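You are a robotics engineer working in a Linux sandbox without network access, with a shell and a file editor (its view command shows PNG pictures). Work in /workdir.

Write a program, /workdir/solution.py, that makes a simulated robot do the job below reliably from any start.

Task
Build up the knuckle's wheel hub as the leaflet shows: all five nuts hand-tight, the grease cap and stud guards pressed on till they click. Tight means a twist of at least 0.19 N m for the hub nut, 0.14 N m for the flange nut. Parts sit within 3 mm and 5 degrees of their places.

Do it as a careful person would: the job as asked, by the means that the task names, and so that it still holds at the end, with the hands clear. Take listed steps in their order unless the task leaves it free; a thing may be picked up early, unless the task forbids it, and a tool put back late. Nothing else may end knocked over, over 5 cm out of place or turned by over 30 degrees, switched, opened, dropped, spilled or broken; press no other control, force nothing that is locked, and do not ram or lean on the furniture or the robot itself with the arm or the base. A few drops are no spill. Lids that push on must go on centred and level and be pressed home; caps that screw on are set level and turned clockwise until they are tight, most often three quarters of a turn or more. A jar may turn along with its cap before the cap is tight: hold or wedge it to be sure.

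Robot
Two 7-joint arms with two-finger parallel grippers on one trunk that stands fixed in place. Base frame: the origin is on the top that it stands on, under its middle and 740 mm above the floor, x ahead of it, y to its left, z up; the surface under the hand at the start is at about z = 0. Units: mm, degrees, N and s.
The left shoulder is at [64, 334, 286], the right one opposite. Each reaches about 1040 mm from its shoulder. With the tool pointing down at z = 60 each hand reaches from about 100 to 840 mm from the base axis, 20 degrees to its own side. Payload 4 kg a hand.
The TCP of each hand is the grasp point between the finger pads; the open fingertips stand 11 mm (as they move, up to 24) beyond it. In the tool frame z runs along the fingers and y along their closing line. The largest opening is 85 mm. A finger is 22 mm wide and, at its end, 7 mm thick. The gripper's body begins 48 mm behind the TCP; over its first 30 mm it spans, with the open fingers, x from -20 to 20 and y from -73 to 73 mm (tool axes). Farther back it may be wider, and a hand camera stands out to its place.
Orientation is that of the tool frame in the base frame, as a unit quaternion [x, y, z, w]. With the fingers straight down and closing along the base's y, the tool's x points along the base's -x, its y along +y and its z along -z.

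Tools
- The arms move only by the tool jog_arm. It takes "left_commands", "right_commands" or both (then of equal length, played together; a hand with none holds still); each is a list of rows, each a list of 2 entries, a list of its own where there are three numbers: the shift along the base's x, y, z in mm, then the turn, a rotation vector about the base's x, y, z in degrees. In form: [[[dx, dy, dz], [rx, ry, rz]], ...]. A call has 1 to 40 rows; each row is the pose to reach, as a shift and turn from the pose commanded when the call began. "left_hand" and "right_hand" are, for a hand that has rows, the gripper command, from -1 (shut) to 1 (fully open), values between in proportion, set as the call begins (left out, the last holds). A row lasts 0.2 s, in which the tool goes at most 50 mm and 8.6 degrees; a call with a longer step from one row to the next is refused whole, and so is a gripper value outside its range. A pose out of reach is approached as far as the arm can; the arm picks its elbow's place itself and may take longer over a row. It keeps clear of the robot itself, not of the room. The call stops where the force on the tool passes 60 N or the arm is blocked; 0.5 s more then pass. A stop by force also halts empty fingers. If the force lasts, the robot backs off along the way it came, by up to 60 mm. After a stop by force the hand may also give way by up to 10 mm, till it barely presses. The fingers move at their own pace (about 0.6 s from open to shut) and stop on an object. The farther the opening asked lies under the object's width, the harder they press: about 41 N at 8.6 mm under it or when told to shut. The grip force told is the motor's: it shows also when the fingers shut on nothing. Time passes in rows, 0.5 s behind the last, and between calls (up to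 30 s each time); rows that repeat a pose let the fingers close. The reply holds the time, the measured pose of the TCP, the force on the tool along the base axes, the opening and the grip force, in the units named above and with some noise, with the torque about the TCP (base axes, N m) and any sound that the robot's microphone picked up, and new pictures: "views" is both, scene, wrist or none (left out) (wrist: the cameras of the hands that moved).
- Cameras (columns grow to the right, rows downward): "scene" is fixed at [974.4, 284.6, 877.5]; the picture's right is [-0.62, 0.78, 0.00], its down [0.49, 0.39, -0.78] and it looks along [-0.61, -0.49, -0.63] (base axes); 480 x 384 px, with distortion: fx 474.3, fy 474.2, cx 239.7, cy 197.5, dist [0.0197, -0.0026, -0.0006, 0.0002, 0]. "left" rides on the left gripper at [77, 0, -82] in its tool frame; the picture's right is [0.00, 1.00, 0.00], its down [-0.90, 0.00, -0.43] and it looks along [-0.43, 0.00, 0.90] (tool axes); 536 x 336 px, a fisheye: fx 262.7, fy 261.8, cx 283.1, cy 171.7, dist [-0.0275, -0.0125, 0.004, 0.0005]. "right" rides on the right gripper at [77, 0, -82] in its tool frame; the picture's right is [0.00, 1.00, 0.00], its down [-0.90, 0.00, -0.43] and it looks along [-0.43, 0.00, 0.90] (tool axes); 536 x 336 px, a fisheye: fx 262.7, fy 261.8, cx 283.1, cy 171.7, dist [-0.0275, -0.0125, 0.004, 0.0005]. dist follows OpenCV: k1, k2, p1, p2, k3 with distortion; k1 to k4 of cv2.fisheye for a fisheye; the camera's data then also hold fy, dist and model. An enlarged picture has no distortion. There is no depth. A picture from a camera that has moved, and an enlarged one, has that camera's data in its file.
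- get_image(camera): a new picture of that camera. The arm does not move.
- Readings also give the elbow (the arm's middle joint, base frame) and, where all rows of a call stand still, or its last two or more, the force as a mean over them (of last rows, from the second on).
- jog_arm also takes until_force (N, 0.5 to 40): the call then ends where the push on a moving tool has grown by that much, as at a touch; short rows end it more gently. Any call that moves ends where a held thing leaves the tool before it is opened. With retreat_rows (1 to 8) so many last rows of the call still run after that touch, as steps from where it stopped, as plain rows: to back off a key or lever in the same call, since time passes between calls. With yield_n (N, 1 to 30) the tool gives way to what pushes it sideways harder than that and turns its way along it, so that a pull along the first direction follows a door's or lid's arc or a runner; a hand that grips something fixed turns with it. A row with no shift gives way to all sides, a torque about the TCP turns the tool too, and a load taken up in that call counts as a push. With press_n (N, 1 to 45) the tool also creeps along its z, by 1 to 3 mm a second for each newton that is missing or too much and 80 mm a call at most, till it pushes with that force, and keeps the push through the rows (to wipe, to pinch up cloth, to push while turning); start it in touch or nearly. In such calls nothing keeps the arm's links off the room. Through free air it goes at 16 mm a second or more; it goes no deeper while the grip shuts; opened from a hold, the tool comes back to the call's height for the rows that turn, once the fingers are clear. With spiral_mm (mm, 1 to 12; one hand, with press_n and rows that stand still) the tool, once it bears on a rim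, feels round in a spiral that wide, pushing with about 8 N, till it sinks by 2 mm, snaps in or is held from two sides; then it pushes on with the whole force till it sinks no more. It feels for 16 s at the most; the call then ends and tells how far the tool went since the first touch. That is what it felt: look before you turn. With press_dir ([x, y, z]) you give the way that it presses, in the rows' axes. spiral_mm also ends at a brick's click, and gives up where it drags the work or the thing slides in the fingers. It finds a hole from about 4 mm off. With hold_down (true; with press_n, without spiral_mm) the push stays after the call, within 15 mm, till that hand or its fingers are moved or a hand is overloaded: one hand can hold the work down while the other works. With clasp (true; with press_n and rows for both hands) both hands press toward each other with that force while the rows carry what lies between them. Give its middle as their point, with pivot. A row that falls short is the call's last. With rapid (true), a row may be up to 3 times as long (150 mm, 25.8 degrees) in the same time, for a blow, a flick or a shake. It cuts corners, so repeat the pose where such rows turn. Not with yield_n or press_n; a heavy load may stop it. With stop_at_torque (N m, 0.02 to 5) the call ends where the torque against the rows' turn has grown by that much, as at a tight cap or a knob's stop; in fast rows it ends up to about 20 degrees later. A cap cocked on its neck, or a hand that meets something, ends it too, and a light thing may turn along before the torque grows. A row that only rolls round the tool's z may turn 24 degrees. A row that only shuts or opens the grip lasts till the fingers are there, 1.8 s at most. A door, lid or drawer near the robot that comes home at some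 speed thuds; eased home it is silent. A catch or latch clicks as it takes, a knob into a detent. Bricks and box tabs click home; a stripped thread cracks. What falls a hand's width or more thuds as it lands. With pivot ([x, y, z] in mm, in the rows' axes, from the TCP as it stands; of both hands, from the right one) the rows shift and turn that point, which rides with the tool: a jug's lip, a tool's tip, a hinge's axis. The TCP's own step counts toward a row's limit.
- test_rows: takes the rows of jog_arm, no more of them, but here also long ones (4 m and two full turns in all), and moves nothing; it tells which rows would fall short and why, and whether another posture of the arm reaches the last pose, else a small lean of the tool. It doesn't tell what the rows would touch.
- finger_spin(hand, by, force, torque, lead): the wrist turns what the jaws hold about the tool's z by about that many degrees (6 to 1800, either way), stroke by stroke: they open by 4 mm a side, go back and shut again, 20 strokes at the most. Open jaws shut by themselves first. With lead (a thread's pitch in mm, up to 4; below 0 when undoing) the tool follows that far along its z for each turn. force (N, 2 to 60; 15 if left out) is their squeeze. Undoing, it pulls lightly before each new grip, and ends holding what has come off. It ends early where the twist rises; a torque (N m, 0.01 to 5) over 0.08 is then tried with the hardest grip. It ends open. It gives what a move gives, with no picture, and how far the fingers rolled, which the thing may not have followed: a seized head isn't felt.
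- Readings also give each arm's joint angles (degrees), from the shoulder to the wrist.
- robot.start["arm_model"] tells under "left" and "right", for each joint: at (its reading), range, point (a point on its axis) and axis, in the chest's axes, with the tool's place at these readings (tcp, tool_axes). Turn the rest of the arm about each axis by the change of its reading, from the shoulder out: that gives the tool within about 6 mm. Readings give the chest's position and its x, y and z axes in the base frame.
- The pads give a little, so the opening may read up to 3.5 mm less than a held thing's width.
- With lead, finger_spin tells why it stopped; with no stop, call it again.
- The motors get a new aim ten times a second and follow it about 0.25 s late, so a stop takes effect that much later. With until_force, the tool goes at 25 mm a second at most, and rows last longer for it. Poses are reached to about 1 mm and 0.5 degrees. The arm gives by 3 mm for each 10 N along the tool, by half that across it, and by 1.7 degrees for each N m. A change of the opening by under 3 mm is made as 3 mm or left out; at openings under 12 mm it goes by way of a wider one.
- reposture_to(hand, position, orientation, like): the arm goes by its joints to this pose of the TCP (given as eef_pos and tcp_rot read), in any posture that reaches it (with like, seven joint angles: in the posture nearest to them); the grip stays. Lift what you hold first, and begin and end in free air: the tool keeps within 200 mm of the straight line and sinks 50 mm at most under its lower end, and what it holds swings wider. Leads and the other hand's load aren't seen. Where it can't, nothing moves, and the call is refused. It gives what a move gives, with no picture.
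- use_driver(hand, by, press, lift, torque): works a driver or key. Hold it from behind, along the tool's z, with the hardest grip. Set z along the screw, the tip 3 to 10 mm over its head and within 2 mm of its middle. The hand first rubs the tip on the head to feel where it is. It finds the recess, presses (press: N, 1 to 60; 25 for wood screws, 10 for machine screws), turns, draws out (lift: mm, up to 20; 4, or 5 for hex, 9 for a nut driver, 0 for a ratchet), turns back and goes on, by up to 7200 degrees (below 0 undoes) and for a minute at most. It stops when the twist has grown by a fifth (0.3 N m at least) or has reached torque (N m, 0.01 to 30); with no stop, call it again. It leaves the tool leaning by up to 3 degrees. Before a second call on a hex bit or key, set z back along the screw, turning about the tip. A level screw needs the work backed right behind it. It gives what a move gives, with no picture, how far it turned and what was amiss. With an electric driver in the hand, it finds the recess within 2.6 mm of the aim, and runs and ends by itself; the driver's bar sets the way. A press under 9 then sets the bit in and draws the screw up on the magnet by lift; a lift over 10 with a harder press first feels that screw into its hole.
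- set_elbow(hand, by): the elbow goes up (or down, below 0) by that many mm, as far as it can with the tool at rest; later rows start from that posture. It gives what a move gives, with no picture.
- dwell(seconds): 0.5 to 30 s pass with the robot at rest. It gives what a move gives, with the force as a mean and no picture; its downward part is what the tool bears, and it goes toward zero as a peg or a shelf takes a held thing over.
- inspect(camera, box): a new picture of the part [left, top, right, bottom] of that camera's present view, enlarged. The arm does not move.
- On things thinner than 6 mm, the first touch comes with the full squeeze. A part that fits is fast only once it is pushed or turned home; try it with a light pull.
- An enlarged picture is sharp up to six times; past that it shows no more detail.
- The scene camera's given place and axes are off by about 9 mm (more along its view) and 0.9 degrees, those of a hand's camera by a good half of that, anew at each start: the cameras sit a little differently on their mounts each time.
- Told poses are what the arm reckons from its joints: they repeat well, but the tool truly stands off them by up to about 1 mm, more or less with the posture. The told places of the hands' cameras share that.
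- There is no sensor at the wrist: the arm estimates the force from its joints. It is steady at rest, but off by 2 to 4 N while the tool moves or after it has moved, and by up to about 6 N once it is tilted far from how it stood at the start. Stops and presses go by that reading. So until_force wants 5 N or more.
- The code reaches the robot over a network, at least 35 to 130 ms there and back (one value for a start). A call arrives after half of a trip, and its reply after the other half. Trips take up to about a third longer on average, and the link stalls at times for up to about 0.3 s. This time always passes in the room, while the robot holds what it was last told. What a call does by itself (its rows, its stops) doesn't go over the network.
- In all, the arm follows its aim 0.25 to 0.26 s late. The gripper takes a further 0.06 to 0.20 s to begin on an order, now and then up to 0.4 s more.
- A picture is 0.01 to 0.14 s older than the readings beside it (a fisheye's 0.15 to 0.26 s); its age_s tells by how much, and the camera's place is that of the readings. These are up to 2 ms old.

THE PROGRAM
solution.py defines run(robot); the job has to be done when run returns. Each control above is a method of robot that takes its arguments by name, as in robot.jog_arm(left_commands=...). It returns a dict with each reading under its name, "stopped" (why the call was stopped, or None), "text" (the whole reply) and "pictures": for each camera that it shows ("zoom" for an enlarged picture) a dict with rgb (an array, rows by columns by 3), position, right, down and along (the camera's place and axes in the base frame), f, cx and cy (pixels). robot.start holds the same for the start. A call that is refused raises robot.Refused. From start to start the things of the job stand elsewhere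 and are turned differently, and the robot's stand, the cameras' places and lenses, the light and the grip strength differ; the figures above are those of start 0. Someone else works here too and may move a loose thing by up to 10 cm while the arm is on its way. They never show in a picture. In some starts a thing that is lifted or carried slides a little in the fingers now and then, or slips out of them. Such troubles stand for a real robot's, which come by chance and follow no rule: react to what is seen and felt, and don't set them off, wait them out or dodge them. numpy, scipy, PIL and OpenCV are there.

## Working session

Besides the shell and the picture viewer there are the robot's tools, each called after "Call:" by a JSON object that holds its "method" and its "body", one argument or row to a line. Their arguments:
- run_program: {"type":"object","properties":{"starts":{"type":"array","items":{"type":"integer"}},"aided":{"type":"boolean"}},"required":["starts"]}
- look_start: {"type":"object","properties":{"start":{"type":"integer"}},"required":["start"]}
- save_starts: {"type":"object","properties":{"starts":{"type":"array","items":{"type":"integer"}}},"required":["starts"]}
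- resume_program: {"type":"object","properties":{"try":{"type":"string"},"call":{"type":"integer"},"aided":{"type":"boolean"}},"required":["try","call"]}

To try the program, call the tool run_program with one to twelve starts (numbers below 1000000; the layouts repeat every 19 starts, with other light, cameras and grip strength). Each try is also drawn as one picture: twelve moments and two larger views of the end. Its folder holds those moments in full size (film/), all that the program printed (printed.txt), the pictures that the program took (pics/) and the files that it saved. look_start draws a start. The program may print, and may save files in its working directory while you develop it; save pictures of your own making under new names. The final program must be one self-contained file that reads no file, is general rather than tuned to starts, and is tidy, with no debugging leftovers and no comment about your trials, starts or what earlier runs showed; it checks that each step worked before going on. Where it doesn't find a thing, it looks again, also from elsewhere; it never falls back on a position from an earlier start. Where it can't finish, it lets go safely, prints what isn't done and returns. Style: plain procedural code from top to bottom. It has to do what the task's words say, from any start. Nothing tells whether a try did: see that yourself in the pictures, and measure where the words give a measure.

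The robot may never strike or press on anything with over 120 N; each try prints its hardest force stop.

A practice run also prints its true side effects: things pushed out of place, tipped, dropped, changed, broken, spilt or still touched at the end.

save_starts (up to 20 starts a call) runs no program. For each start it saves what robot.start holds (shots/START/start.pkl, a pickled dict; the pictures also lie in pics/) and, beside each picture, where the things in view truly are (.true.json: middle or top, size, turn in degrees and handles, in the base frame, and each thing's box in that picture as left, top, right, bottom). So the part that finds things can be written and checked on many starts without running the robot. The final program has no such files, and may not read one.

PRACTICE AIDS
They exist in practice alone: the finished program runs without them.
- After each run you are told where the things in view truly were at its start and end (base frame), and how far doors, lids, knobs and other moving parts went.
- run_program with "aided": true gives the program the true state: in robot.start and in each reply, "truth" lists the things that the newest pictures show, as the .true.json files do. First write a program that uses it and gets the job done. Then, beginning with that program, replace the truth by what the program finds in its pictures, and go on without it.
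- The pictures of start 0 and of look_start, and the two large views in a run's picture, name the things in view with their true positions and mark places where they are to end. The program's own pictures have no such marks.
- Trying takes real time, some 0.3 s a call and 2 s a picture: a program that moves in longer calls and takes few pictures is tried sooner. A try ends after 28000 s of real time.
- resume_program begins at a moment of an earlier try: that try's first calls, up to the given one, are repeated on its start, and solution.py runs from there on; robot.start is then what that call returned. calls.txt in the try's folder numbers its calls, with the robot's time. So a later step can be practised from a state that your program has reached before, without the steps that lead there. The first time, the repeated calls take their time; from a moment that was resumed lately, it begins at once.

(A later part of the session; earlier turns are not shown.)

```bash
cd /workdir; cat src/30_knuckle.py src/35_finding.py
```

```text
# ---------------------------------------------------------------- finding the knuckle, and the camera's true mount

# The hand's turn and lean, the camera's distance, and the ray of the tool along which the spindle shows.
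KNUCKLE_VIEWS = [(-100, 0, 190, (-0.3, 0, 0.954)), (-30, 0, 260, (0, 0.45, 0.893)), (0, 0, 190, (-0.33, 0, 0.944)),
                 (0, 0, 260, (0, -0.45, 0.893)), (60, 20, 200, (-0.3, 0, 0.954)), (140, 0, 190, (-0.3, 0, 0.954))]


def spot_knuckle(view):
    """The pose of the knuckle by its spindle and studs, or None."""
    camera = view['pose']
    below = camera[:3, 3] + camera[:3, :3] @ [*((268 - view['centre']) / view['f']), 1] * (camera[2, 3] - 260)
    guesses = []
    for yaw in range(-12, 13, 3):
        poses, scores = sweep(view, SPINDLE, upright(0, 0, 0, yaw), grid(below, 130, 1.2), view['fingers'])
        guesses += [(scores[k], poses[k]) for k in (0, 5)]
    fits = [fit(view, SPINDLE, pose, [4, 4, 6, 1, 1, 2], view['fingers'])
            for _, pose in sorted(guesses, key=lambda guess: -guess[0])[:5]]
    pose, agreement = max(fits, key=lambda result: result[1])
    return pose if agreement > 0.4 else None


def solve_mount(sightings, knuckle):
    """The camera's mount and the knuckle's pose that explain all sightings (tool pose, knuckle in the camera)."""
    def guess(x):
        return (world['mount'] @ frame(x[:3], Rot.from_rotvec(x[3:6], degrees=True).as_matrix()),
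                upright(knuckle[0, 3] + x[6], knuckle[1, 3] + x[7], x[8], heading(knuckle[:3, 0]) + x[9]))

    def misses(x):
        mount, pose = guess(x)
        errors = [np.linalg.inv(pose) @ hand @ mount @ seen for hand, seen in sightings]
        return np.concatenate([np.r_[(placed(e, 260 * Z) - 260 * Z) / [0.4, 0.4, 0.6],
                                     Rot.from_matrix(e[:3, :3]).as_rotvec(degrees=True) / [0.2, 0.2, 0.1]]
                               for e in errors] + [x / [6, 6, 6, 1, 1, 1, 20, 20, 0.3, 3]])

    return guess(least_squares(misses, np.zeros(10), loss='soft_l1').x)


def find_knuckle():
    """Finds the knuckle, and from several views of its spindle the camera's true mount."""
    for x, y in ((310, -255), (310, -410), (310, -100), (430, -300), (310, -560)):
        visit(frame([x, y, 470], facing_down(0)))
        first = look(box=[153, 0, 413, 215])
        knuckle = spot_knuckle(first)
        if knuckle is not None:
            break
    else:
        raise RuntimeError('the knuckle is not to be seen')
    sightings = [(first['tool'], np.linalg.inv(first['pose']) @ knuckle)]
    for yaw, lean, distance, ray in KNUCKLE_VIEWS:
        pose = camera_pose(placed(knuckle, 260 * Z), distance, facing_down(yaw, lean), ray)
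        arrive(arc(tool(), pose) + [pose] * 2, within=5)
        view = look(placed(knuckle, SPINDLE['hull'] * [1.25, 1.25, 1]))
        seen = sweep(view, SPINDLE, knuckle, grid([0, 0], 16, 0.6), view['fingers'])[0][0]
        for reach in (3, 1):
            seen, agreement = fit(view, SPINDLE, seen, [4, 4, 6, 1, 1, 1], view['fingers'], reach)
        if agreement > 0.3:
            sightings.append((view['tool'], np.linalg.inv(view['pose']) @ seen))
            world['mount'], knuckle = solve_mount(sightings, knuckle)
    if len(sightings) < 4:
        raise RuntimeError('the spindle does not show clearly enough')
    world['knuckle'] = knuckle
    return first


# ---------------------------------------------------------------- finding the loose things

LARGE = ('shield', 'bearing', 'hub')
SEARCHES = [('grey', LARGE), ('grey', ('cap', 'flange nut') + FIXTURES), ('bright', ('washer',)),
            ('gold', ('bush', 'hub nut', 'guard')), ('red', ('seal',)), ('blue', ('sensor',))]


def bench_under(view, pixels):
    """Where the rays through the pixels meet the bench."""
    camera = view['pose']
    rays = np.concatenate([(pixels - view['centre']) / view['f'], np.ones_like(pixels[..., :1])], -1) @ camera[:3, :3].T
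    return camera[:2, 3] + rays[..., :2] * camera[2, 3] / np.maximum(-rays[..., 2:], 0.3)


def pixels_of(view):
    rows, columns = view['rgb'].shape[:2]
    return np.stack(np.meshgrid(np.arange(columns), np.arange(rows)), -1).astype(float)


def hues(view):
    """Redness, yellowness and brightness of each pixel."""
    return view['tone'] @ np.array([[1, 0, 1 / 3], [-1, 1, 1 / 3], [0, -1, 1 / 3]], np.float32)


def blocked(view):
    """The pixels in which the bench is out of sight for good."""
    spots = bench_under(view, pixels_of(view))
    beyond = ((spots < BENCH[0]) | (spots > BENCH[1])).any(2)
    bodies = [(KNUCKLE, world['knuckle']), (SPINDLE, world['knuckle']), (TRUNK, np.eye(4))]
    bodies += [(SHAPES[part['kind']], part['pose']) for part in fitted]
    return np.any([beyond, view['fingers']] + [shape_mask(view, *body) for body in bodies], 0)


def learn_wood(view):
    """Takes the bench's colour as the measure for all other colours."""
    world['wood'] = np.median(hues(view)[~blocked(view) & ~shape_mask(view, PLATE, world['knuckle'])], 0)


def colours(view):
    if 'colours' not in view:
        red, yellow, bright = (hues(view) - world['wood']).transpose(2, 0, 1)
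        grey = (yellow < -0.09) & (yellow > -0.45) & (red > -0.3)
        view['colours'] = {'grey': grey, 'bright': grey & (bright > -0.22),
                           'gold': (yellow > 0.13) & (red < 0.35), 'yellow': yellow > 0.4,
                           'red': (red > 0.2) & (yellow < 0.2), 'blue': yellow < -0.42}
    return view['colours']


def resting_axes(shape, tilt):
    """The ways in which a thing can lie at a tilt, in steps fine enough for matching its outline."""
    period = shape['period'] if tilt % 180 == 0 else 360
    count = max(1, round(period / np.clip(700 / shape['size'].max(), 6, 20)))
    return [turn(Z, yaw) @ turn(Y, tilt) for yaw in np.linspace(0, period, count, False)]


def laid(shape, axes, spot, level):
    """The pose of a thing that rests at that level with its middle over the spot."""
    return frame([*(spot - (axes @ shape['middle'])[:2]), level - (shape['hull'] @ axes[2]).min()], axes)


def stencil(shape, pose, eye, cell):
    """The thing's outline as the eye sees it on the bench, weighted against a band round it, and its corner."""
    points = placed(pose, shape['painted'])
    flat = eye[:2] + (points[:, :2] - eye[:2]) * eye[2] / (eye[2] - points[:, 2:])
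    corner = flat.min(0) - 2 * cell
    cells = np.round((flat - corner) / cell).astype(int)
    inner = np.zeros(cells.max(0) + 3, np.uint8)
    inner[cells[:, 0], cells[:, 1]] = 1
    inner = cv2.morphologyEx(inner, cv2.MORPH_CLOSE, np.ones((3, 3)))
    band = cv2.dilate(inner, np.ones((5, 5))) - inner
    return (inner / inner.sum() - band / band.sum()).astype(np.float32), corner


def likeness(view, shape, axes, spot, level, signs, cell, half):
    """The pose within half of the spot whose outline best matches the signed colour mask, and how well (up to 1)."""
    eye = view['pose'][:3, 3]
    pose = laid(shape, axes, spot, level)
    weights, corner = stencil(shape, pose, eye, cell)
    count = int(half / cell)
    low = corner - count * cell
    to_view = np.array([[view['f'], 0, view['centre'][0]], [0, view['f'], view['centre'][1]], [0, 0, 1]]) @ view['pose'][:3, :3].T
    patch = cv2.warpPerspective(signs, to_view @ np.c_[cell * Y, cell * X, [*low, 0] - eye],
                                (weights.shape[1] + 2 * count, weights.shape[0] + 2 * count), flags=cv2.WARP_INVERSE_MAP | 1)
    scores = cv2.matchTemplate(patch, weights, cv2.TM_CCORR)
    best = np.array(np.unravel_index(scores.argmax(), scores.shape))
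    shrink = 1 - placed(pose, shape['middle'])[2] / eye[2]
    return shifted(pose, [*((best - count) * cell * shrink), 0]), float(scores.max())


def level_at(spot):
    """The height on which a thing with its middle over the spot rests."""
    for thing in things:
        if 'level' in SHAPES[thing['kind']] and np.linalg.norm(thing['pose'][:2, 3] - spot) < 20:
            return SHAPES[thing['kind']]['level']
    return 10.0 * solid_at(PLATE, placed(np.linalg.inv(world['knuckle']), [[*spot, 5]]))[0]


def outline_match(view, shape, pose, hidden):
    """How well the thing's colour fills its outline and ends there, up to 1."""
    scale = view['f'] / np.linalg.norm(placed(pose, shape['middle']) - view['pose'][:3, 3])
    lumps = [placed(pose, lump) for lump in shape['lumps'] if lump[:, 2].max() > shape.get('bare', 0)]
    band = outline_mask(view, lumps, int(1 + 2.5 * scale)) & ~outline_mask(view, lumps, 1) & ~hidden
    colour = colours(view)[shape['colour']]
    filled = lookup(np.where(hidden, np.nan, colour), project(view, placed(pose, shape['painted'])), np.nan)
    return np.nansum(filled) / (np.isfinite(filled).sum() + 1) - (colour & band).sum() / (band.sum() + 1)


def share_in_sight(view, shape, pose, hidden):
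    return 1 - lookup(hidden, project(view, placed(pose, shape['filling'][::5])), True).mean()


def snapped(view, shape, pose, hidden):
    """The pose nearby, shifted and turned a little, at which the edges of a large thing agree best."""
    side = np.cross(Z, pose[:3, 2])
    tilts = (-10, -5, 0, 5, 10) if np.linalg.norm(side) > 0.2 else (0,)
    spins = [yaw * Z + 0.8 * tilt * side + roll * pose[:3, 2] for yaw in (-8, -4, 0, 4, 8) for tilt in tilts for roll in tilts]
    return sweep(view, shape, pose, grid([0, 0], 10, 1.25), hidden, spins)[0][0]


def examine(view, kind, pose, hidden):
    """Fits a resting thing to the view. Its score is about 1.6 where it is right and under 1.25 where it is wrong."""
    shape = SHAPES[kind]
    tipped = 10 < angle_between(pose[:3, 2], Z) < 170
    pose, agreement = fit(view, shape, pose, [4, 4, 4, 8, 8, 10] if tipped else [4, 4, 2, 0.3, 0.3, 10], hidden, 3.0)
    shown = share_in_sight(view, shape, pose, hidden)
    distance = np.linalg.norm(placed(pose, shape['middle']) - view['pose'][:3, 3])
    outline = outline_match(view, shape, pose, hidden)
    return dict(kind=kind, pose=pose, score=agreement + outline - 0.08 * (pose[2, 2] < 0.9), outline=outline,
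                shown=shown, sharpness=shown ** 3 / distance)


def guesses_for(view, kind, blob, hidden):
    """The likeliest poses of a thing of that kind in a blob of its colour, one or two for each way to rest."""
    shape, eye = SHAPES[kind], view['pose'][:3, 3]
    spots = bench_under(view, np.argwhere(blob)[:, ::-1].astype(float))
    extent = np.ptp(spots, axis=0).max()
    if extent < 0.6 * shape['size'][:2].max():
        return []
    spot = eye[:2] + ((spots.min(0) + spots.max(0)) / 2 - eye[:2]) * (1 - shape['size'][2] / 2 / eye[2])
    cell = max(1.5, shape['size'].max() / 40)
    signs = np.where(hidden, 0, (blob & colours(view)[shape['colour']]) - 0.5).astype(np.float32)
    signs = cv2.GaussianBlur(signs, (0, 0), 0.3 * cell * view['f'] / eye[2])
    guesses = []
    for tilt in shape['rests']:
        rough = [likeness(view, shape, axes, spot, 0.0, signs, cell, extent / 2) for axes in resting_axes(shape, tilt)]
        for pose, _ in sorted(rough, key=lambda guess: -guess[1])[:3]:
            middle = placed(pose, shape['middle'])[:2]
            guesses.append(likeness(view, shape, pose[:3, :3], middle, level_at(middle), signs, cell, 10))
    best = max(score for _, score in guesses)
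    poses = [pose for pose, score in guesses if score > max(0.38, best - 0.15)]
    return [snapped(view, shape, pose, hidden) for pose in poses] if shape['size'].max() > 80 else poses


def blobs_of(view, colour, hidden):
    mask = cv2.morphologyEx((colours(view)[colour] & ~hidden).astype(np.uint8), cv2.MORPH_OPEN, np.ones((4, 4)))
    count, labels, sizes, _ = cv2.connectedComponentsWithStats(cv2.dilate(mask, np.ones((3, 3))))
    least = 130 * (view['f'] / view['pose'][2, 3]) ** 2
    return [labels == k for k in range(1, count) if sizes[k, cv2.CC_STAT_AREA] > least]


def explain(view, blob, kinds, hidden, rivals=()):
    """The thing that accounts for most of a blob, or None."""
    found = [examine(view, kind, pose, hidden) for kind in kinds for pose in guesses_for(view, kind, blob, hidden)]
    return max([thing for thing in [*found, *rivals] if thing['score'] > 1.3 and thing['shown'] > 0.6], default=None,
               key=lambda thing: (thing['score'] - 1.2) * thing['shown']
               * np.sqrt(shape_mask(view, SHAPES[thing['kind']], thing['pose']).sum()))


def forget(thing):
    things[:] = [other for other in things if other is not thing]


def top_of(thing):
    return placed(thing['pose'], SHAPES[thing['kind']]['hull'])[:, 2].max()


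def overlap(thing, other):
    """The share of a thing that lies inside another one."""
    points = placed(np.linalg.inv(other['pose']) @ thing['pose'], SHAPES[thing['kind']]['filling'][::5])
    return solid_at(SHAPES[other['kind']], points).mean()


def covered(view, kinds):
    """What is out of sight or already accounted for, when things of these kinds are sought."""
    hidden = view['blocked'].copy()
    for thing in things:
        if thing['kind'] in LARGE + kinds or not (kinds == LARGE or thing['kind'] in FIXTURES):
            hidden |= shape_mask(view, SHAPES[thing['kind']], thing['pose'])
    return hidden


def check_known(view):
    """Drops the things that are no longer where they were, and looks anew at those that now show more sharply."""
    hidden = view['blocked']
    for thing in sorted(things, key=top_of, reverse=True):
        shape = SHAPES[thing['kind']]
        if share_in_sight(view, shape, thing['pose'], hidden) > 0.75:
            again = examine(view, thing['kind'], thing['pose'], hidden)
            sharper = again['sharpness'] > 1.1 * thing['sharpness']
            if again['score'] < (0.8 if thing['kind'] in FIXTURES else 1.1) and (sharper or again['outline'] < 0.25):
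                forget(thing)
                continue
            if sharper or again['score'] > thing['score'] + 0.15:
                kinds = next(kinds for _, kinds in SEARCHES if thing['kind'] in kinds)
                blob = shape_mask(view, shape, again['pose'], 8) & ~hidden
                thing.update(explain(view, blob, kinds, hidden, [again]) or {})
        hidden = hidden | shape_mask(view, SHAPES[thing['kind']], thing['pose'])


def take_stock(view):
    """Brings the list of things up to date with a view."""
    view['blocked'] = blocked(view)
    check_known(view)
    for colour, kinds in SEARCHES:
        blobs = blobs_of(view, colour, covered(view, kinds))
        while blobs:
            blob = blobs.pop()
            thing = explain(view, blob, kinds, covered(view, kinds))
            if thing and all(overlap(thing, other) < 0.25 or other['score'] < thing['score'] for other in things):
                things[:] = [other for other in things if overlap(other, thing) < 0.25] + [thing]
                blobs += blobs_of(view, colour, covered(view, kinds) | ~blob)
```

```bash
cd /workdir; cat src/40_planning.py
```

```text
# ---------------------------------------------------------------- planning grasps and ways

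def surroundings(skip=None):
    """Points on everything that the arm must keep clear of, from low to high."""
    bodies = [(shape, world['knuckle']) for shape in (KNUCKLE, SPINDLE, PLATE)] + [(TRUNK, np.eye(4))]
    bodies += [(SHAPES[thing['kind']], thing['pose']) for thing in things + fitted if thing is not skip]
    points = np.vstack([placed(pose, shape['skin']) for shape, pose in bodies])
    points = points[np.argsort(points[:, 2])]
    tall = points[(points[:, 2] > 150) & (np.hypot(*(points - SHOULDER['right'])[:, :2].T) > 80)]
    return dict(points=points, tree=cKDTree(points), tall=cKDTree(tall))


def box_corners(pose, boxes):
    return placed(pose, [(x, y, z) for box in boxes for x in box[:, 0] for y in box[:, 1] for z in box[:, 2]])


def hand_room(pose, width, points):
    """The least distance of the hand from the points, less an allowance for all but the fingers; 20 at most."""
    boxes = gripper_boxes(width)
    lows = pose[2, 3] + (boxes * pose[2, :3]).min(1).sum(1)
    allowance = 4.0 * (boxes[:, 1, 2] < -10)
    local = (points[np.searchsorted(points[:, 2], lows.min() - 24):] - pose[:3, 3]) @ pose[:3, :3]
    local = local[(np.abs(local[:, 1]) < 100) & (np.abs(local[:, 0] - 22) < 105)]
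    room = min(20.0, lows[allowance > 0].min() - 4, np.hypot(*local[local[:, 2] < -95, :2].T).min(initial=99) - 48)
    for (low, high), spare in zip(boxes, allowance):
        near = local[(local[:, 2] > low[2] - 24) & (local[:, 2] < high[2] + 24)]
        outside = np.maximum(np.maximum(low - near, near - high), 0)
        room = min(room, np.sqrt(np.einsum('ij,ij->i', outside, outside).min(initial=999)) - spare)
    return room


def arm_room(pose, scene, load):
    """The lesser of the room to the joint limits (degrees) and of the arm's links to tall things and the load (mm)."""
    angles, margin = joints_for(pose)
    if margin <= 0:
        return margin
    elbow = SHOULDER['right'] + UPPER_ARM * turn(Z, angles[0]) @ turn(Y, angles[1]) @ Z
    links = np.vstack([np.linspace(SHOULDER['right'], elbow, 14)[3:], np.linspace(elbow, wrist_of(pose), 12)])
    room = min(margin - 3, scene['tall'].query(links, distance_upper_bound=100)[0].min() - 62)
    return room if load is None else min(room, cdist(links, placed(pose, load[::4])).min() - 85)


def crowding(room):
    """The cost of passing with so little room."""
    return np.inf if room < 1 else max(0.0, 6 / room - 0.5)


def way_cost(poses, width, scene, load=None, bound=np.inf):
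    """The cost of the tightest place on a way. A load is a cloud of points in the tool's frame."""
    cost = 0.0
    for pose in poses[::4] + poses[2::4] + poses[1::2]:
        room = min(arm_room(pose, scene, load), hand_room(pose, width, scene['points']))
        if load is not None:
            room = min(room, scene['tree'].query(placed(pose, load), distance_upper_bound=30)[0].min(initial=30) - 2)
        cost = max(cost, crowding(room))
        if cost >= bound:
            return np.inf
    return cost


def load_of(kind, held):
    skin = SHAPES[kind]['skin']
    return placed(held, skin[::1 + len(skin) // 500])


def way_out(grasp, kind, held, scene, bound, outlet=None):
    """The best way up from a grasp to its perch, and its cost. A part on the knuckle comes off by its outlet."""
    width, load = GRIPS[kind][2] + 10, load_of(kind, held)
    lift = line(grasp, shifted(grasp, 30 * Z if outlet is None else outlet), 10)
    least = way_cost([grasp] + lift, width, scene, bound=bound)
    if least < bound and outlet is None:
        touching = scene['tree'].query(placed(grasp, load))[0] < 8
        least = max(least, way_cost(lift, width, scene, load[~touching], bound))
    escapes = [np.zeros(3), -70 * grasp[:3, 2]] + [np.r_[side, 25] for far in (50, 110) for side in circle(far, 8)]
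    best = None
    for escape in escapes:
        extra = np.linalg.norm(escape) / 300
        if least + extra >= bound:
            break
        aside = line(lift[-1], shifted(lift[-1], escape), 15)
        rest = aside + arc(aside[-1], perch(aside[-1]), 22)
        cost = max(least, way_cost(rest, width, scene, load, bound - extra)) + extra
        if cost < bound:
            best, bound = [grasp] + lift + rest, cost
    return best, bound


def grasps_of(thing):
    """Tool poses that hold a thing without touching what it rests on, each with a cost for its leaning."""
    tips, top, width, places = GRIPS[thing['kind']]
    floor = 1.0 + 10.0 * (level_at(placed(thing['pose'], SHAPES[thing['kind']]['middle'])[:2]) == 10)
    fingers = gripper_boxes(width)[:4]
    grasps = []
    for x, y, yaw in places:
        for lean in [*range(-40, 40, 5), *range(40, 320, 10)]:
            axes = facing_down(yaw, lean)
            slant = angle_between(thing['pose'][:3, :3] @ axes[:, 2], -Z)
            if slant > 52 or abs(thing['pose'][2, :3] @ axes[:, 1]) > 0.2:
                continue
            standing = thing['pose'][2, 2] > 0.35
            height = tips + 11 * (abs(axes[2, 2]) + abs(axes[2, 0])) if standing else (tips + top) / 2 + 2
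            pose = thing['pose'] @ frame(np.array([x, y, height]) + (11 - tip_reach(width)) * axes[:, 2], axes)
            rise = max(0.0, floor - box_corners(pose, fingers)[:, 2].min())
            off_centre = abs(wrapped(heading([x, y]) - 130)) / 60 if x or y else 0.0
            off_flats = abs(wrapped(yaw - 30, 60)) / 30 if thing['kind'] in NUTS else 0.0
            askew = abs(wrapped(lean))
            if rise < 12:
                cost = slant / 60 + askew / 25 + 0.3 * (askew > 0) + off_centre + off_flats
                grasps.append((cost, shifted(pose, rise * Z)))
    return sorted(grasps, key=lambda grasp: grasp[0])


def shortfall(kind, held):
    """How far above its seat a part must stay for the fingers to keep off what lies round the seat."""
    tips, _, width, _ = GRIPS[kind]
    return max(0.0, tips - 1 - box_corners(np.linalg.inv(held), gripper_boxes(width)[:2])[:, 2].min())


def hover_height(seat):
    """How far above its seat a part is clear of the spindle, the stud or the hole that takes it."""
    on_spindle = np.linalg.norm(seat[:2, 3] - world['knuckle'][:2, 3]) < 10
    return 300 - seat[2, 3] if on_spindle else 30.0


def way_in(kind, seat, held, scene, roll=0.0):
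    """The best way up from a seat with the part held like this and the wrist near that roll, the seat as turned
    for it, and the cost."""
    width = GRIPS[kind][2] + 8
    options = []
    for spin in range(0, 360, SHAPES[kind]['period'] if kind in LARGE else 15) if held[2, 2] < -0.6 else ():
        turned = seat @ upright(0, 0, 0, spin)
        low = turned @ upright(0, 0, shortfall(kind, held)) @ np.linalg.inv(held)
        options.append((abs(arm_terms(low)[5] - roll) / 400 + angle_between(low[:3, 2], -Z) / 200, turned, low))
    best, bound = (None, None), 6.0
    for extra, turned, low in sorted(options, key=lambda option: option[0]):
        if extra >= bound:
            break
        rise = line(low, turned @ upright(0, 0, hover_height(seat)) @ np.linalg.inv(held), 15)
        cost = way_cost([low] + rise, width, scene, bound=4 * (bound - extra)) / 4
        rest = arc(rise[-1], perch(rise[-1]), 30)
        cost = extra + max(cost, way_cost(rest, width, scene, load_of(kind, held), (bound - extra) * np.isfinite(cost)))
        if cost < bound:
            best, bound = ([low] + rise + rest, turned), cost
    return *best, bound


def plan_pick(thing, seat, allowed):
    """The best way up from a grasp of a thing, or None. Grasps that also serve for its seat (if any) come first."""
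    kind, scene = thing['kind'], surroundings(thing)
    own = placed(thing['pose'], SHAPES[kind]['skin'])
    own = own[np.argsort(own[:, 2])]
    options = [(cost + abs(arm_terms(grasp)[5]) / 1000, grasp) for cost, grasp in grasps_of(thing)]
    best, bound, seat_costs = None, 30.0, {}
    for cost, grasp in sorted(options, key=lambda option: option[0]):
        if cost + min(seat_costs.values(), default=0) >= bound - 0.05:
            break
        held = np.linalg.inv(grasp) @ thing['pose']
        if joints_for(grasp)[1] < 4 or not allowed(grasp) or hand_room(grasp, GRIPS[kind][2] + 10, own) < 0.3:
            continue
        way, tightness = way_out(grasp, kind, held, scene, bound - cost, thing.get('outlet'))
        if way is None:
            continue
        key = tuple(np.round(held[:3, :3] if kind in LARGE else held[:3, 2], 1).ravel())
        if key not in seat_costs:
            seat_costs[key] = 0.0 if seat is None else way_in(kind, seat, held, scene)[2]
        if cost + tightness + seat_costs[key] < bound:
            best, bound = way, cost + tightness + seat_costs[key]
    return best


def plan_set_down(kind, held):
    """The way up from a free spot of the bench where the held part can rest as upright as may be, or None."""
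    shape, scene = SHAPES[kind], surroundings()
    spots = np.array([(x, y) for x in range(160, 440, 25) for y in range(-760, 260, 25)], float)
    room = np.minimum(cKDTree(scene['points'][:, :2]).query(spots)[0], BENCH[1, 0] - spots[:, 0])
    merit = np.minimum(room, 70 + shape['size'].max() / 2) - 0.04 * np.linalg.norm(spots - tool()[:2, 3], axis=1)
    fingers = box_corners(np.linalg.inv(held), gripper_boxes(GRIPS[kind][2] + 10)[:4])
    for tilt in sorted({*shape['rests'], *(-tilt for tilt in shape['rests'])}, key=abs):
        axes = turn(Y, tilt) @ tipping(FLIP @ held[:3, 2], Z) @ FLIP @ held[:3, :3]
        drop = max(0.0, (shape['hull'] @ axes[2]).min() - (fingers @ axes[2]).min())
        for spot in spots[np.argsort(-merit)[:60:4]] if (axes @ held[2, :3])[2] < -0.55 and drop < 20 else ():
            for yaw in sorted(range(-180, 180, 30), key=lambda yaw: abs(wrapped(yaw - heading(tool()[:3, 0])))):
                grasp = laid(shape, turn(Z, yaw) @ axes, spot, drop) @ np.linalg.inv(held)
                way = way_out(grasp, kind, held, scene, 0.3)[0]
                if way:
                    return way
    return None


def plan_carry(kind, held, way, goal):
    """A short and low way for the held part: from a pose of the way that it comes up by, over an apex to the goal."""
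    scene, load, width = surroundings(), load_of(kind, held), GRIPS[kind][2] + 2
    options = []
    for k, above, part, turned in product({*range(0, len(way), 3), len(way) - 1}, (10, 30, 60, 110, 200, 330),
                                          (1.0, 0.8, 0.6, 0.4, 0.2, 0.0), (1.0, 0.5, 0.0)):
        over = shifted(goal, above * Z)
        apex = np.r_[way[k][:2, 3] + part * (over[:2, 3] - way[k][:2, 3]), max(over[2, 3], way[k][2, 3])]
        corners = np.array([way[0][:3, 3], way[k][:3, 3], apex, over[:3, 3], goal[:3, 3]])
        heights = (corners[1:, 2] + corners[:-1, 2]) / 2 + 2 * np.maximum(corners[1:, 0] - 430, 0)
        if apex[2] < 480:
            options.append((np.linalg.norm(np.diff(corners, axis=0), axis=1) @ heights - turned, k, apex, over, turned))
    for _, k, apex, over, turned in sorted(options, key=lambda option: option[0]):
        apex = frame(apex, pose_from((1 - turned) * arm_terms(way[k]) + turned * arm_terms(over))[:3, :3])
        if way_cost([apex, over, way[k]], width, scene, load, 0.3) < 0.3:
            route = arc(way[k], apex, 25, straight=True) + arc(apex, over, 25, straight=True)
            if way_cost(route, width, scene, load, 0.3) < 0.3:
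                return way[:k + 1] + route + line(over, goal, 25)
    return way + arc(way[-1], perch(goal)) + arc(perch(goal), goal)
```

```bash
cd /workdir; cat src/50_steps.py; cat dev/harness.py dev/build.py; cat /tmp/p.py
```

```text
# ---------------------------------------------------------------- the leaflet's steps

# The parts in their order, each with its seat in the knuckle's frame; the guards' seats turn with the hub.
STEPS = ([('bush', upright(*at, 205)) for at in EARS]
         + [('sensor', frame([-41, 87, 237], turn(Z, 114.5) @ turn(Y, 31)) @ upright(0, 0, -19)),
            ('shield', upright(0, 0, 229, 90)), ('bearing', upright(0, 0, 207, 90))]
         + [('flange nut', upright(*at, 237.3)) for at in STUDS]
         + [('seal', upright(0, 0, 251)), ('hub', upright(0, 0, 212)), ('washer', upright(0, 0, 276)),
            ('hub nut', upright(0, 0, 279)), ('cap', upright(0, 0, 276))]
         + [('guard', upright(*at, 265.5)) for at in WHEEL_STUDS])
SUNK = {'bush': 20, 'sensor': 14, 'bearing': 25, 'hub': 46}
THREAD = 9.0
TORQUE = {'flange nut': 0.25, 'hub nut': 0.3}
CLICKING = ('cap', 'guard')


# ---------------------------------------------------------------- searching

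# Places of the hand (x, y, z, turn, lean) from which its camera sees the whole bench.
SURVEY = [(480, -300, 400, 5, 5), (330, -560, 400, -40, 0), (400, -640, 400, -45, 0), (190, -640, 400, -70, 0),
          (190, -270, 400, 100, 0), (180, -90, 400, 60, 0), (170, 130, 400, 75, 0), (410, 110, 390, 52, 0),
          (430, -60, 400, 35, 0), (300, -90, 360, 80, 15)]


def survey_poses():
    return [frame([x, y, z], facing_down(yaw, lean)) for x, y, z, yaw, lean in SURVEY]


def side_poses():
    """Poses that look at the bench from other sides, and under the knuckle."""
    scene = surroundings()
    poses = [camera_pose(np.r_[at, 0], 470, facing_down(heading(at - world['knuckle'][:2, 3]), 15))
             for at in circle(100, 8, world['knuckle'][:2, 3])]
    poses += [frame([x, y, z], facing_down(yaw - 70, 10)) for x, y, z, yaw, _ in SURVEY]
    return [pose for pose in poses if way_cost([pose] + arc(pose, perch(pose)), 85, scene) < 0.1]


def scan(pose):
    visit(pose)
    take_stock(look(box=[173, 0, 393, 210]))


def loose(kind):
    return [thing for thing in things if thing['kind'] == kind]


def missing(kind):
    """How many parts of this kind are neither fitted nor known to lie somewhere."""
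    return sum(step[0] == kind for step in STEPS) - sum(part['kind'] == kind for part in things + fitted)


def search(kind):
    """Looks over the bench, outward from where the last trouble was, till no part of this kind is missing."""
    for poses in (survey_poses, side_poses):
        for pose in sorted(poses(), key=lambda pose: gap(pose, world['trouble'])[0]) if missing(kind) > 0 else ():
            scan(pose)
            if missing(kind) <= 0:
                return


def surround(kind, pose, margin):
    """Points round a part, for framing a picture."""
    hull = SHAPES[kind]['hull']
    hull = placed(pose, hull[np.hypot(hull[:, 0], hull[:, 1]) < 70])
    return np.vstack([hull + margin * side for side in (X, Y, -X, -Y)])


def on_seat(kind, seat):
    """Looks at a seat. Gives the pose of the part that stands on or over it, or None."""
    shape = dict(SHAPES[kind], sunk=SUNK.get(kind, -1))
    eye = camera_pose(placed(seat, shape['middle']), 200, facing_down(0, 10))
    visit(shifted(eye, max(0.0, 345 - eye[2, 3]) * Z))
    view = look(surround(kind, seat, 25))
    shifts = np.vstack([grid([0, 0], 1.5, 0.75) + height * Z for height in np.arange(-3, 28, 0.75)]) @ seat[:3, :3].T
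    twists = range(-30, 30, 6) if kind in NUTS else range(-45, 45, 3) if kind == 'hub' else (0,)
    guesses = [seat] + sweep(view, shape, seat, shifts, view['fingers'], np.outer(twists, seat[:3, 2]), 60)[0][::10]
    fits = [fit(view, shape, guess, [1, 1, 2, 2, 2, 4], view['fingers'], 1.5) for guess in guesses]
    pose, agreement = max(fits, key=lambda result: result[1])
    world['agreement'] = agreement
    return pose if agreement > 0.35 else None


# ---------------------------------------------------------------- taking a part and setting it down

def holds(kind):
    width = GRIPS[kind][2]
    return readings['right_gripper_force'] > 3 and max(1.5, width - 6) < opening() < width + 4


def release(kind):
    set_jaws(GRIPS[kind][2] + 8)
    world['held'] = None


def pick(thing, seat, way):
    """Lifts a thing a little, after a close look at it on the way down. Gives its pose in the tool's frame."""
    kind, first, width = thing['kind'], way[0], GRIPS[thing['kind']][2] + 10
    enter(way, next(k for k, pose in enumerate(way) if gap(pose, first)[0] > 75), width, within=5)
    if 'outlet' not in thing:
        take_stock(look(surround(kind, thing['pose'], 45)))
    if not any(thing is other for other in loose(kind)):
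        raise RuntimeError(f'the {kind} is no longer where it was')
    way = plan_pick(thing, seat, lambda grasp: max(gap(grasp, first)) < 22)
    if way is None:
        raise RuntimeError(f'the {kind} does not lie as it seemed')
    world['way'] = way
    arrive(way[2:max(3, len(way) - len(ahead(way, tool())))][::-1], within=1.0)
    world['tried'].append(way[0])
    forget(thing)
    if follow(line(way[2], way[0], 4) + way[:1], until_force=14):
        raise RuntimeError(f'the fingers touched something at the {kind}')
    set_jaws(0)
    if not holds(kind):
        set_jaws(width)
        raise RuntimeError(f'the {kind} is not in the fingers')
    held = np.linalg.inv(tool()) @ thing['pose']
    held[1, 3] = (np.linalg.inv(way[0]) @ thing['pose'])[1, 3]
    world['held'] = kind, held
    arrive(line(way[0], shifted(way[0], thing.get('outlet', 30 * Z)), 10), within=5)
    return in_hand(kind, held)


def in_hand(kind, held):
    """Where the part truly sits in the hand. Its distance from the camera is believed only if clearly changed."""
    shape, hand = SHAPES[kind], tool()
    if not holds(kind):
        raise RuntimeError(f'the {kind} has slipped out')
    before = hand @ held
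    view = look(surround(kind, before, 14))
    shifts = grid([0, 0], 9, 0.75)[:, [0, 2, 1]] @ hand[:3, :3].T
    twists = range(-30, 30, 10) if kind in NUTS else (0,)
    spins = [tilt * hand[:3, 1] + twist * before[:3, 2] for tilt in range(-15, 16, 3) for twist in twists]
    guesses = [before] + sweep(view, shape, before, shifts, view['fingers'], spins)[0][::5]
    fits = [fit(view, shape, guess, [2, 0.3, 1.5, 0.5, 3, 3], view['fingers'], 1.5, hand[:3, :3]) for guess in guesses]
    pose, agreement = max(fits, key=lambda result: result[1] - 0.01 * gap(result[0], before)[0])
    ray = placed(pose, shape['middle']) - view['pose'][:3, 3]
    ray /= np.linalg.norm(ray)
    doubt = np.clip((placed(pose, shape['middle']) - placed(before, shape['middle'])) @ ray, -1.2, 1.2)
    held = np.linalg.inv(hand) @ shifted(pose, -doubt * ray)
    world['held'] = kind, held
    world['agreement'] = agreement
    return held


def carry(kind, held, way, goal):
    """Takes the held part to a pose on another way."""
    route = plan_carry(kind, held, ahead(world['way'], tool()), goal)
    world['way'] = route + ahead(way, goal)
    arrive(route, within=5)
    world['way'] = way


def set_down(kind, held):
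    """Lays the held part on a free spot of the bench."""
    way = plan_set_down(kind, held)
    if way is None:
        raise RuntimeError(f'there is no room to set the {kind} down')
    carry(kind, held, way, way[3])
    follow(line(way[3], shifted(way[0], -2 * Z), 4), until_force=8)
    things.append(dict(kind=kind, pose=tool() @ held, score=1.3, sharpness=0.0))
    release(kind)


def fetch(kind, seat):
    """Picks up a part of this kind. Where none can be grasped, it moves a neighbour aside and gives None."""
    search(kind)
    if not loose(kind):
        raise RuntimeError(f'no {kind} is to be seen')

    def untried(grasp):
        return sum(max(gap(grasp, other)) < 10 for other in world['tried']) < 2

    for thing in sorted(loose(kind), key=lambda thing: ('outlet' not in thing, -thing['pose'][2, 2].round(1))):
        way = plan_pick(thing, seat, untried)
        if way:
            return pick(thing, seat, way)
    others = [other for other in things if other['kind'] in GRIPS and other is not thing]
    for other in sorted(others, key=lambda other: gap(other['pose'], thing['pose'])[0])[:2]:
        way = gap(other['pose'], thing['pose'])[0] < 160 and plan_pick(other, None, untried)
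        if way:
            return set_down(other['kind'], pick(other, None, way))
    thing['sharpness'] = 0.0
    for pose in sorted(side_poses(), key=lambda pose: gap(pose, thing['pose'])[0])[:2]:
        scan(pose)
    raise RuntimeError(f'there is no way to grasp the {kind}')


# ---------------------------------------------------------------- fitting a part

def standing(seat, pose):
    """How far a part stands above its seat and beside it, and by how much it is tilted."""
    offset = placed(np.linalg.inv(seat), pose[:3, 3])
    return offset[2], np.hypot(*offset[:2]), angle_between(seat[:3, 2], pose[:3, 2])


def insert(kind, seat, held):
    """Lowers the held part from over its seat, feeling for the hole where it catches."""
    axis = seat[:3, 2]
    hover = seat @ upright(0, 0, hover_height(seat))
    for _ in range(3):
        held = in_hand(kind, held)
        arrive(line(tool(), hover @ np.linalg.inv(held), 15) + [hover @ np.linalg.inv(held)], within=1.0)
        for feel in (True, False):
            goal = max(shortfall(kind, held), THREAD * (kind in NUTS))
            follow(line(tool(), shifted(tool(), (goal - 3 - standing(seat, tool() @ held)[0]) * axis), 4), until_force=10)
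            held = in_hand(kind, held)
            if standing(seat, tool() @ held)[0] < goal + (5 if kind in CLICKING + LARGE else 2):
                return
            if feel:
                follow([tool()] * 2, press_n=12, spiral_mm=4, press_dir=(-axis).tolist())
        arrive(line(tool(), shifted(tool(), (hover_height(seat) - standing(seat, tool() @ held)[0]) * axis), 15), within=5)
    raise RuntimeError(f'the {kind} does not go onto its seat')


def place(kind, seat, held):
    """Puts the held part on its seat, or on the bench if it needs another grasp for that."""
    way, seat, _ = way_in(kind, seat, held, surroundings(), arm_terms(tool())[5])
    if way is None:
        return set_down(kind, held)
    world['visited'] = True
    carry(kind, held, way, seat @ upright(0, 0, hover_height(seat)) @ np.linalg.inv(held))
    world['clicked'] = False
    insert(kind, seat, held)
    if kind in CLICKING:
        follow([tool()] * 10, press_n=28, press_dir=(-seat[:3, 2]).tolist())
    release(kind)


def tighten(kind, pose):
    """Takes a nut on its thread straight from above, and runs it down till it is hand-tight."""
    width = GRIPS[kind][2] + 9
    way = way_in(kind, pose, np.linalg.inv(frame([0, 0, 5.5 + tip_reach(width)], FLIP)), surroundings())[0]
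    if way is None:
        raise RuntimeError(f'the hand cannot get at the {kind}')
    enter(way, 1, width, within=1.0)
    if follow(line(way[1], way[0], 4), until_force=12):
        raise RuntimeError(f'the fingers touched something at the {kind}')
    for _ in range(5):
        if act('finger_spin', hand='right', by=1080, lead=1.5, torque=TORQUE[kind])['stopped']:
            break
    world['tight'] = 'torque asked for' in readings['text']


def advance(kind, seat):
    """Takes a step of the leaflet one stage further, by what is seen on the seat. Gives the part's pose once it is home."""
    pose = on_seat(kind, seat) if world['visited'] else None
    if pose is not None:
        height, beside, tilt = standing(seat, pose)
        fast = world['tight'] if kind in NUTS else world['clicked'] or kind not in CLICKING
        if fast and height < 3 and beside < 3 and tilt < 4:
            return pose
        if kind in NUTS and height < THREAD + 2.5 and tilt < 4:
            return tighten(kind, frame(placed(seat, height * Z), pose[:3, :3]))
        things[:] = [thing for thing in things if 'outlet' not in thing]
        things.append(dict(kind=kind, pose=pose, outlet=max(30, hover_height(seat) - height) * seat[:3, 2],
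                           score=1.3, sharpness=0.0))
    held = fetch(kind, seat)
    return None if held is None else place(kind, seat, held)


def recover():
    """Gets the hand empty and back to a perch."""
    if world['held'] and holds(world['held'][0]):
        set_down(*world['held'])
    world['held'] = None
    leave()


def install(kind, seat):
    """Does one step of the leaflet, going on from whatever goes wrong."""
    world.update(visited=False, clicked=False, tight=False, tried=[], held=None)
    for _ in range(12):
        try:
            recover()
            pose = advance(kind, seat)
        except (RuntimeError, world['robot'].Refused) as trouble:
            print(f'Going on after trouble with the {kind}: {trouble}')
            world['trouble'] = tool()
            continue
        if pose is not None:
            twist = heading((seat[:3, :3].T @ pose[:3, :3])[:, 0]) if kind in ('hub',) + NUTS else 0.0
            fitted.append(dict(kind=kind, pose=seat @ upright(0, 0, 0, twist)))
            return
    raise RuntimeError(f'the {kind} could not be fitted')


def seat_of(kind, seat):
    """A step's seat in the base frame. The hub is looked at once more before the cap hides its middle."""
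    hub = next((part for part in fitted if part['kind'] == 'hub'), None)
    if kind == 'cap':
        pose = on_seat('hub', hub['pose'])
        if pose is not None:
            hub['pose'] = upright(*hub['pose'][:3, 3], heading(pose[:3, 0]))
    if kind == 'guard':
        return upright(*hub['pose'][:2, 3], 0, heading(hub['pose'][:3, 0])) @ seat
    return world['knuckle'] @ seat


def prepare(robot):
    axes = Rot.from_matrix(np.array([[0, 1, 0], [-0.9033, 0, -0.429], [-0.429, 0, 0.9033]]).T).as_matrix()
    world.update(mount=frame([77, 0, -82], axes), lens=robot.start['pictures']['right'])
    reposture(frame([220, 540, 400], facing_down(55)), 'left')
    reposture(frame([310, -255, 470], facing_down(0)))
    world.update(way=[tool()], trouble=tool())
    learn_wood(find_knuckle())
    for pose in survey_poses():
        scan(pose)


# ================= dev harness
import pickle,base64,time,traceback,zlib
np.set_printoptions(precision=1,suppress=True,linewidth=200)
LOGF=open('trace.txt','w'); N=[0]; T0=time.time()
_print=print
def print(*a): _print(*a,file=LOGF,flush=True)
def say(*a): _print(*a); print(*a)
_act=act
def act(control,**a):
    try: r=_act(control,**a)
    except Exception as e:
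        print('REFUSED',control,e); N[0]+=1; raise
    N[0]+=1
    if control not in('inspect','get_image'):
        h=a.get('hand') or ('left' if 'left_commands' in a else 'right')
        extra={k:(np.round(v,2).tolist() if not isinstance(v,str) else v) for k,v in a.items() if not k.endswith('commands') and k not in('hand','like','position','orientation')}
        txt=' | '.join(l for l in r['text'].split('\n') if not l.startswith(('left','right','chest','clock','stops so far','truth')) and l)
        txt=txt.replace('; the commanded pose is now the measured one','')
        print(N[0],control[:6],len(a.get('right_commands',[])),extra or '','t%.0f'%r['clock'],np.array(r[h+'_eef_pos']),'F',np.array(r[h+'_force']),'op',r[h+'_opening'],round(r[h+'_gripper_force']),'q3',round(r[h+'_joint angles'][2]),txt[:260])
    return r
VIEWS=[]
_look=look
def look(points=None,box=None):
    v=_look(points,box); v['n']=N[0]
    cv2.imwrite(f'v{N[0]:04d}.png',v['rgb'][...,::-1]); VIEWS.append(dict(n=N[0],f=v['f'],centre=v['centre'],tool=v['tool'],opening=v['opening'],mount=world['mount'].copy(),fits=[]))
    print(N[0],'look')
    for t in readings.get('truth',[]):
        if t['name'].endswith(world.get('kind','#')) and (t['centre'][2]>100 or t['tilt']>5) and not any(np.linalg.norm(placed(f['pose'],SHAPES[f['kind']]['middle'])-t['centre'])<4 for f in fitted): print('   TRUTH',t['name'],t['centre'],t['yaw'],t['tilt'],t['foot_top_z'])
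    return v
def pp(P): return f"{P[:3,3]} yaw {heading(P[:3,0]):.1f} axis {np.degrees(P[:2,2])}"
_in_hand=in_hand
def in_hand(kind,held):
    h=_in_hand(kind,held); VIEWS[-1]['fits'].append((kind,tool()@held,tool()@h))
    d=np.linalg.inv(world['knuckle'])@tool()@h
    print('   INHAND',kind,'shift',h[:3,3]-held[:3,3],'turn',Rot.from_matrix(h[:3,:3]@held[:3,:3].T).as_rotvec(degrees=True),'rel',pp(d),'q %.2f'%world['agreement'])
    return h
_on_seat=on_seat
def on_seat(kind,seat):
    p=_on_seat(kind,seat)
    if p is not None: VIEWS[-1]['fits'].append((kind,seat,p))
    print('   ONSEAT',kind,None if p is None else (pp(np.linalg.inv(world['knuckle'])@p),np.array(standing(seat,p))),'q %.2f'%world['agreement'])
    return p
_pick=pick
def pick(thing,seat,way):
    h=np.linalg.inv(way[0])@thing['pose']
    print('   PICK',thing['kind'],pp(thing['pose']),'tilt %.0f slant %.0f askew %.0f'%(angle_between(thing['pose'][:3,2],Z),angle_between(way[0][:3,2],-Z),angle_between(h[:3,2],-Z)))
    return _pick(thing,seat,way)
_take=take_stock
def take_stock(v):
    before={id(t):(t['kind'],t['pose']) for t in things}; keep=list(things); _take(v)
    for t in keep:
        if not any(t is o for o in things): print('   GONE',t['kind'],t['pose'][:3,3])
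    for t in things:
        if id(t) not in before or before[id(t)][0]!=t['kind'] or angle_between(before[id(t)][1][:3,2],t['pose'][:3,2])>20: print('   NEW',t['kind'],t['pose'][:3,3],'tilt %.0f s %.2f'%(angle_between(t['pose'][:3,2],Z),t['score']))
    VIEWS[-1]['fits']+=[(t['kind'],t['pose'],t['pose']) for t in things]
def checkpoint(step):
    state=dict(world={k:v for k,v in world.items() if k!='robot'},things=things,fitted=fitted,step=step,n=N[0])
    pickle.dump(state,open(f'cp{step:02d}.pkl','wb')); pickle.dump(VIEWS,open('views.pkl','wb'))
    print(f'=== step {step} call {N[0]} wall {time.time()-T0:.0f}',STEPS[step][0] if step<len(STEPS) else '')
def run(robot):
    world['robot']=robot; readings.update(robot.start); first=0
    try:
        if RESUME:
            s=pickle.loads(zlib.decompress(base64.b64decode(RESUME))); world.update(s['world']); things[:]=s['things']; fitted[:]=s['fitted']; first=s['step']; N[0]=s['n']
        if RESUME: fitted.extend(dict(kind=k,pose=world['knuckle']@q) for k,q in STEPS[len(fitted):first])
        else: prepare(robot)
        for step in range(first,LAST):
            checkpoint(step); kind,seat=STEPS[step]; world['kind']=kind
            if step not in SKIP: install(kind,seat_of(kind,seat))
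            else: fitted.append(dict(kind=kind,pose=world['knuckle']@seat))
        checkpoint(LAST); say('finished at',readings['clock'],'wall',round(time.time()-T0))
    except Exception:
        print(traceback.format_exc()); say(traceback.format_exc()[-150:]); say('failed in step',world.get('kind'),readings['clock'])
    pickle.dump(VIEWS,open('views.pkl','wb'))
import sys,glob,base64,zlib,argparse
ap=argparse.ArgumentParser(); ap.add_argument('--cp'); ap.add_argument('--last',default='len(STEPS)'); ap.add_argument('--skip',default=''); ap.add_argument('--final',action='store_true'); ap.add_argument('--extra')
a=ap.parse_args()
s=''.join(open(f).read() for f in sorted(glob.glob('/workdir/src/*.py')))
if not a.final:
    s+=open('/workdir/dev/harness.py').read()
    s+=f"RESUME={base64.b64encode(zlib.compress(open(a.cp,'rb').read())).decode() if a.cp else None!r}\nLAST={a.last}\nSKIP=[{a.skip}]\n"
    if a.extra: s+=open(a.extra).read()
open('/workdir/solution.py','w').write(s); compile(s,'s','exec'); print(len(s.split('\n')),'lines')
exec(open('/workdir/dev/core.py').read())
for s in map(int,sys.argv[1:]):
    load_layout(s); out=[]; T0=time.time()
    for kind,seat in STEPS:
        seat=world['knuckle']@seat
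        c=[t for t in things if t['kind']==kind]
        if not c: continue
        t0=time.time()
        for t in c:
            way=plan_pick(t,seat,lambda g:True)
            if way: break
        forget(t)
        if way is None: out.append(f"**{kind} {t['pose'][:2,3].round()} NONE**")
        else:
            held=np.linalg.inv(way[0])@t['pose']; t1=time.time()
            w2,st,c2=way_in(kind,seat,held,surroundings(),arm_terms(way[0])[5])
            if w2 is None: out.append(f'**{kind} relay**')
            else:
                r=plan_carry(kind,held,way[3:],st@upright(0,0,hover_height(seat))@np.linalg.inv(held)); p=np.array([q[:3,3] for q in r])
                a=angle_between(held[:3,2],-Z)
                if a>26 or len(r)>40 or p[:,2].max()>385 or time.time()-t0>8: out.append(f"{kind}{t['pose'][:2,3].round().astype(int)} a{a:.0f} n{len(r)} z{p[:,2].max():.0f} x{p[:,0].max():.0f} {t1-t0:.0f}+{time.time()-t1:.0f}s")
        fitted.append(dict(kind=kind,pose=seat))
    print(s,'%.0fs'%(time.time()-T0),' | '.join(out),flush=True)
```

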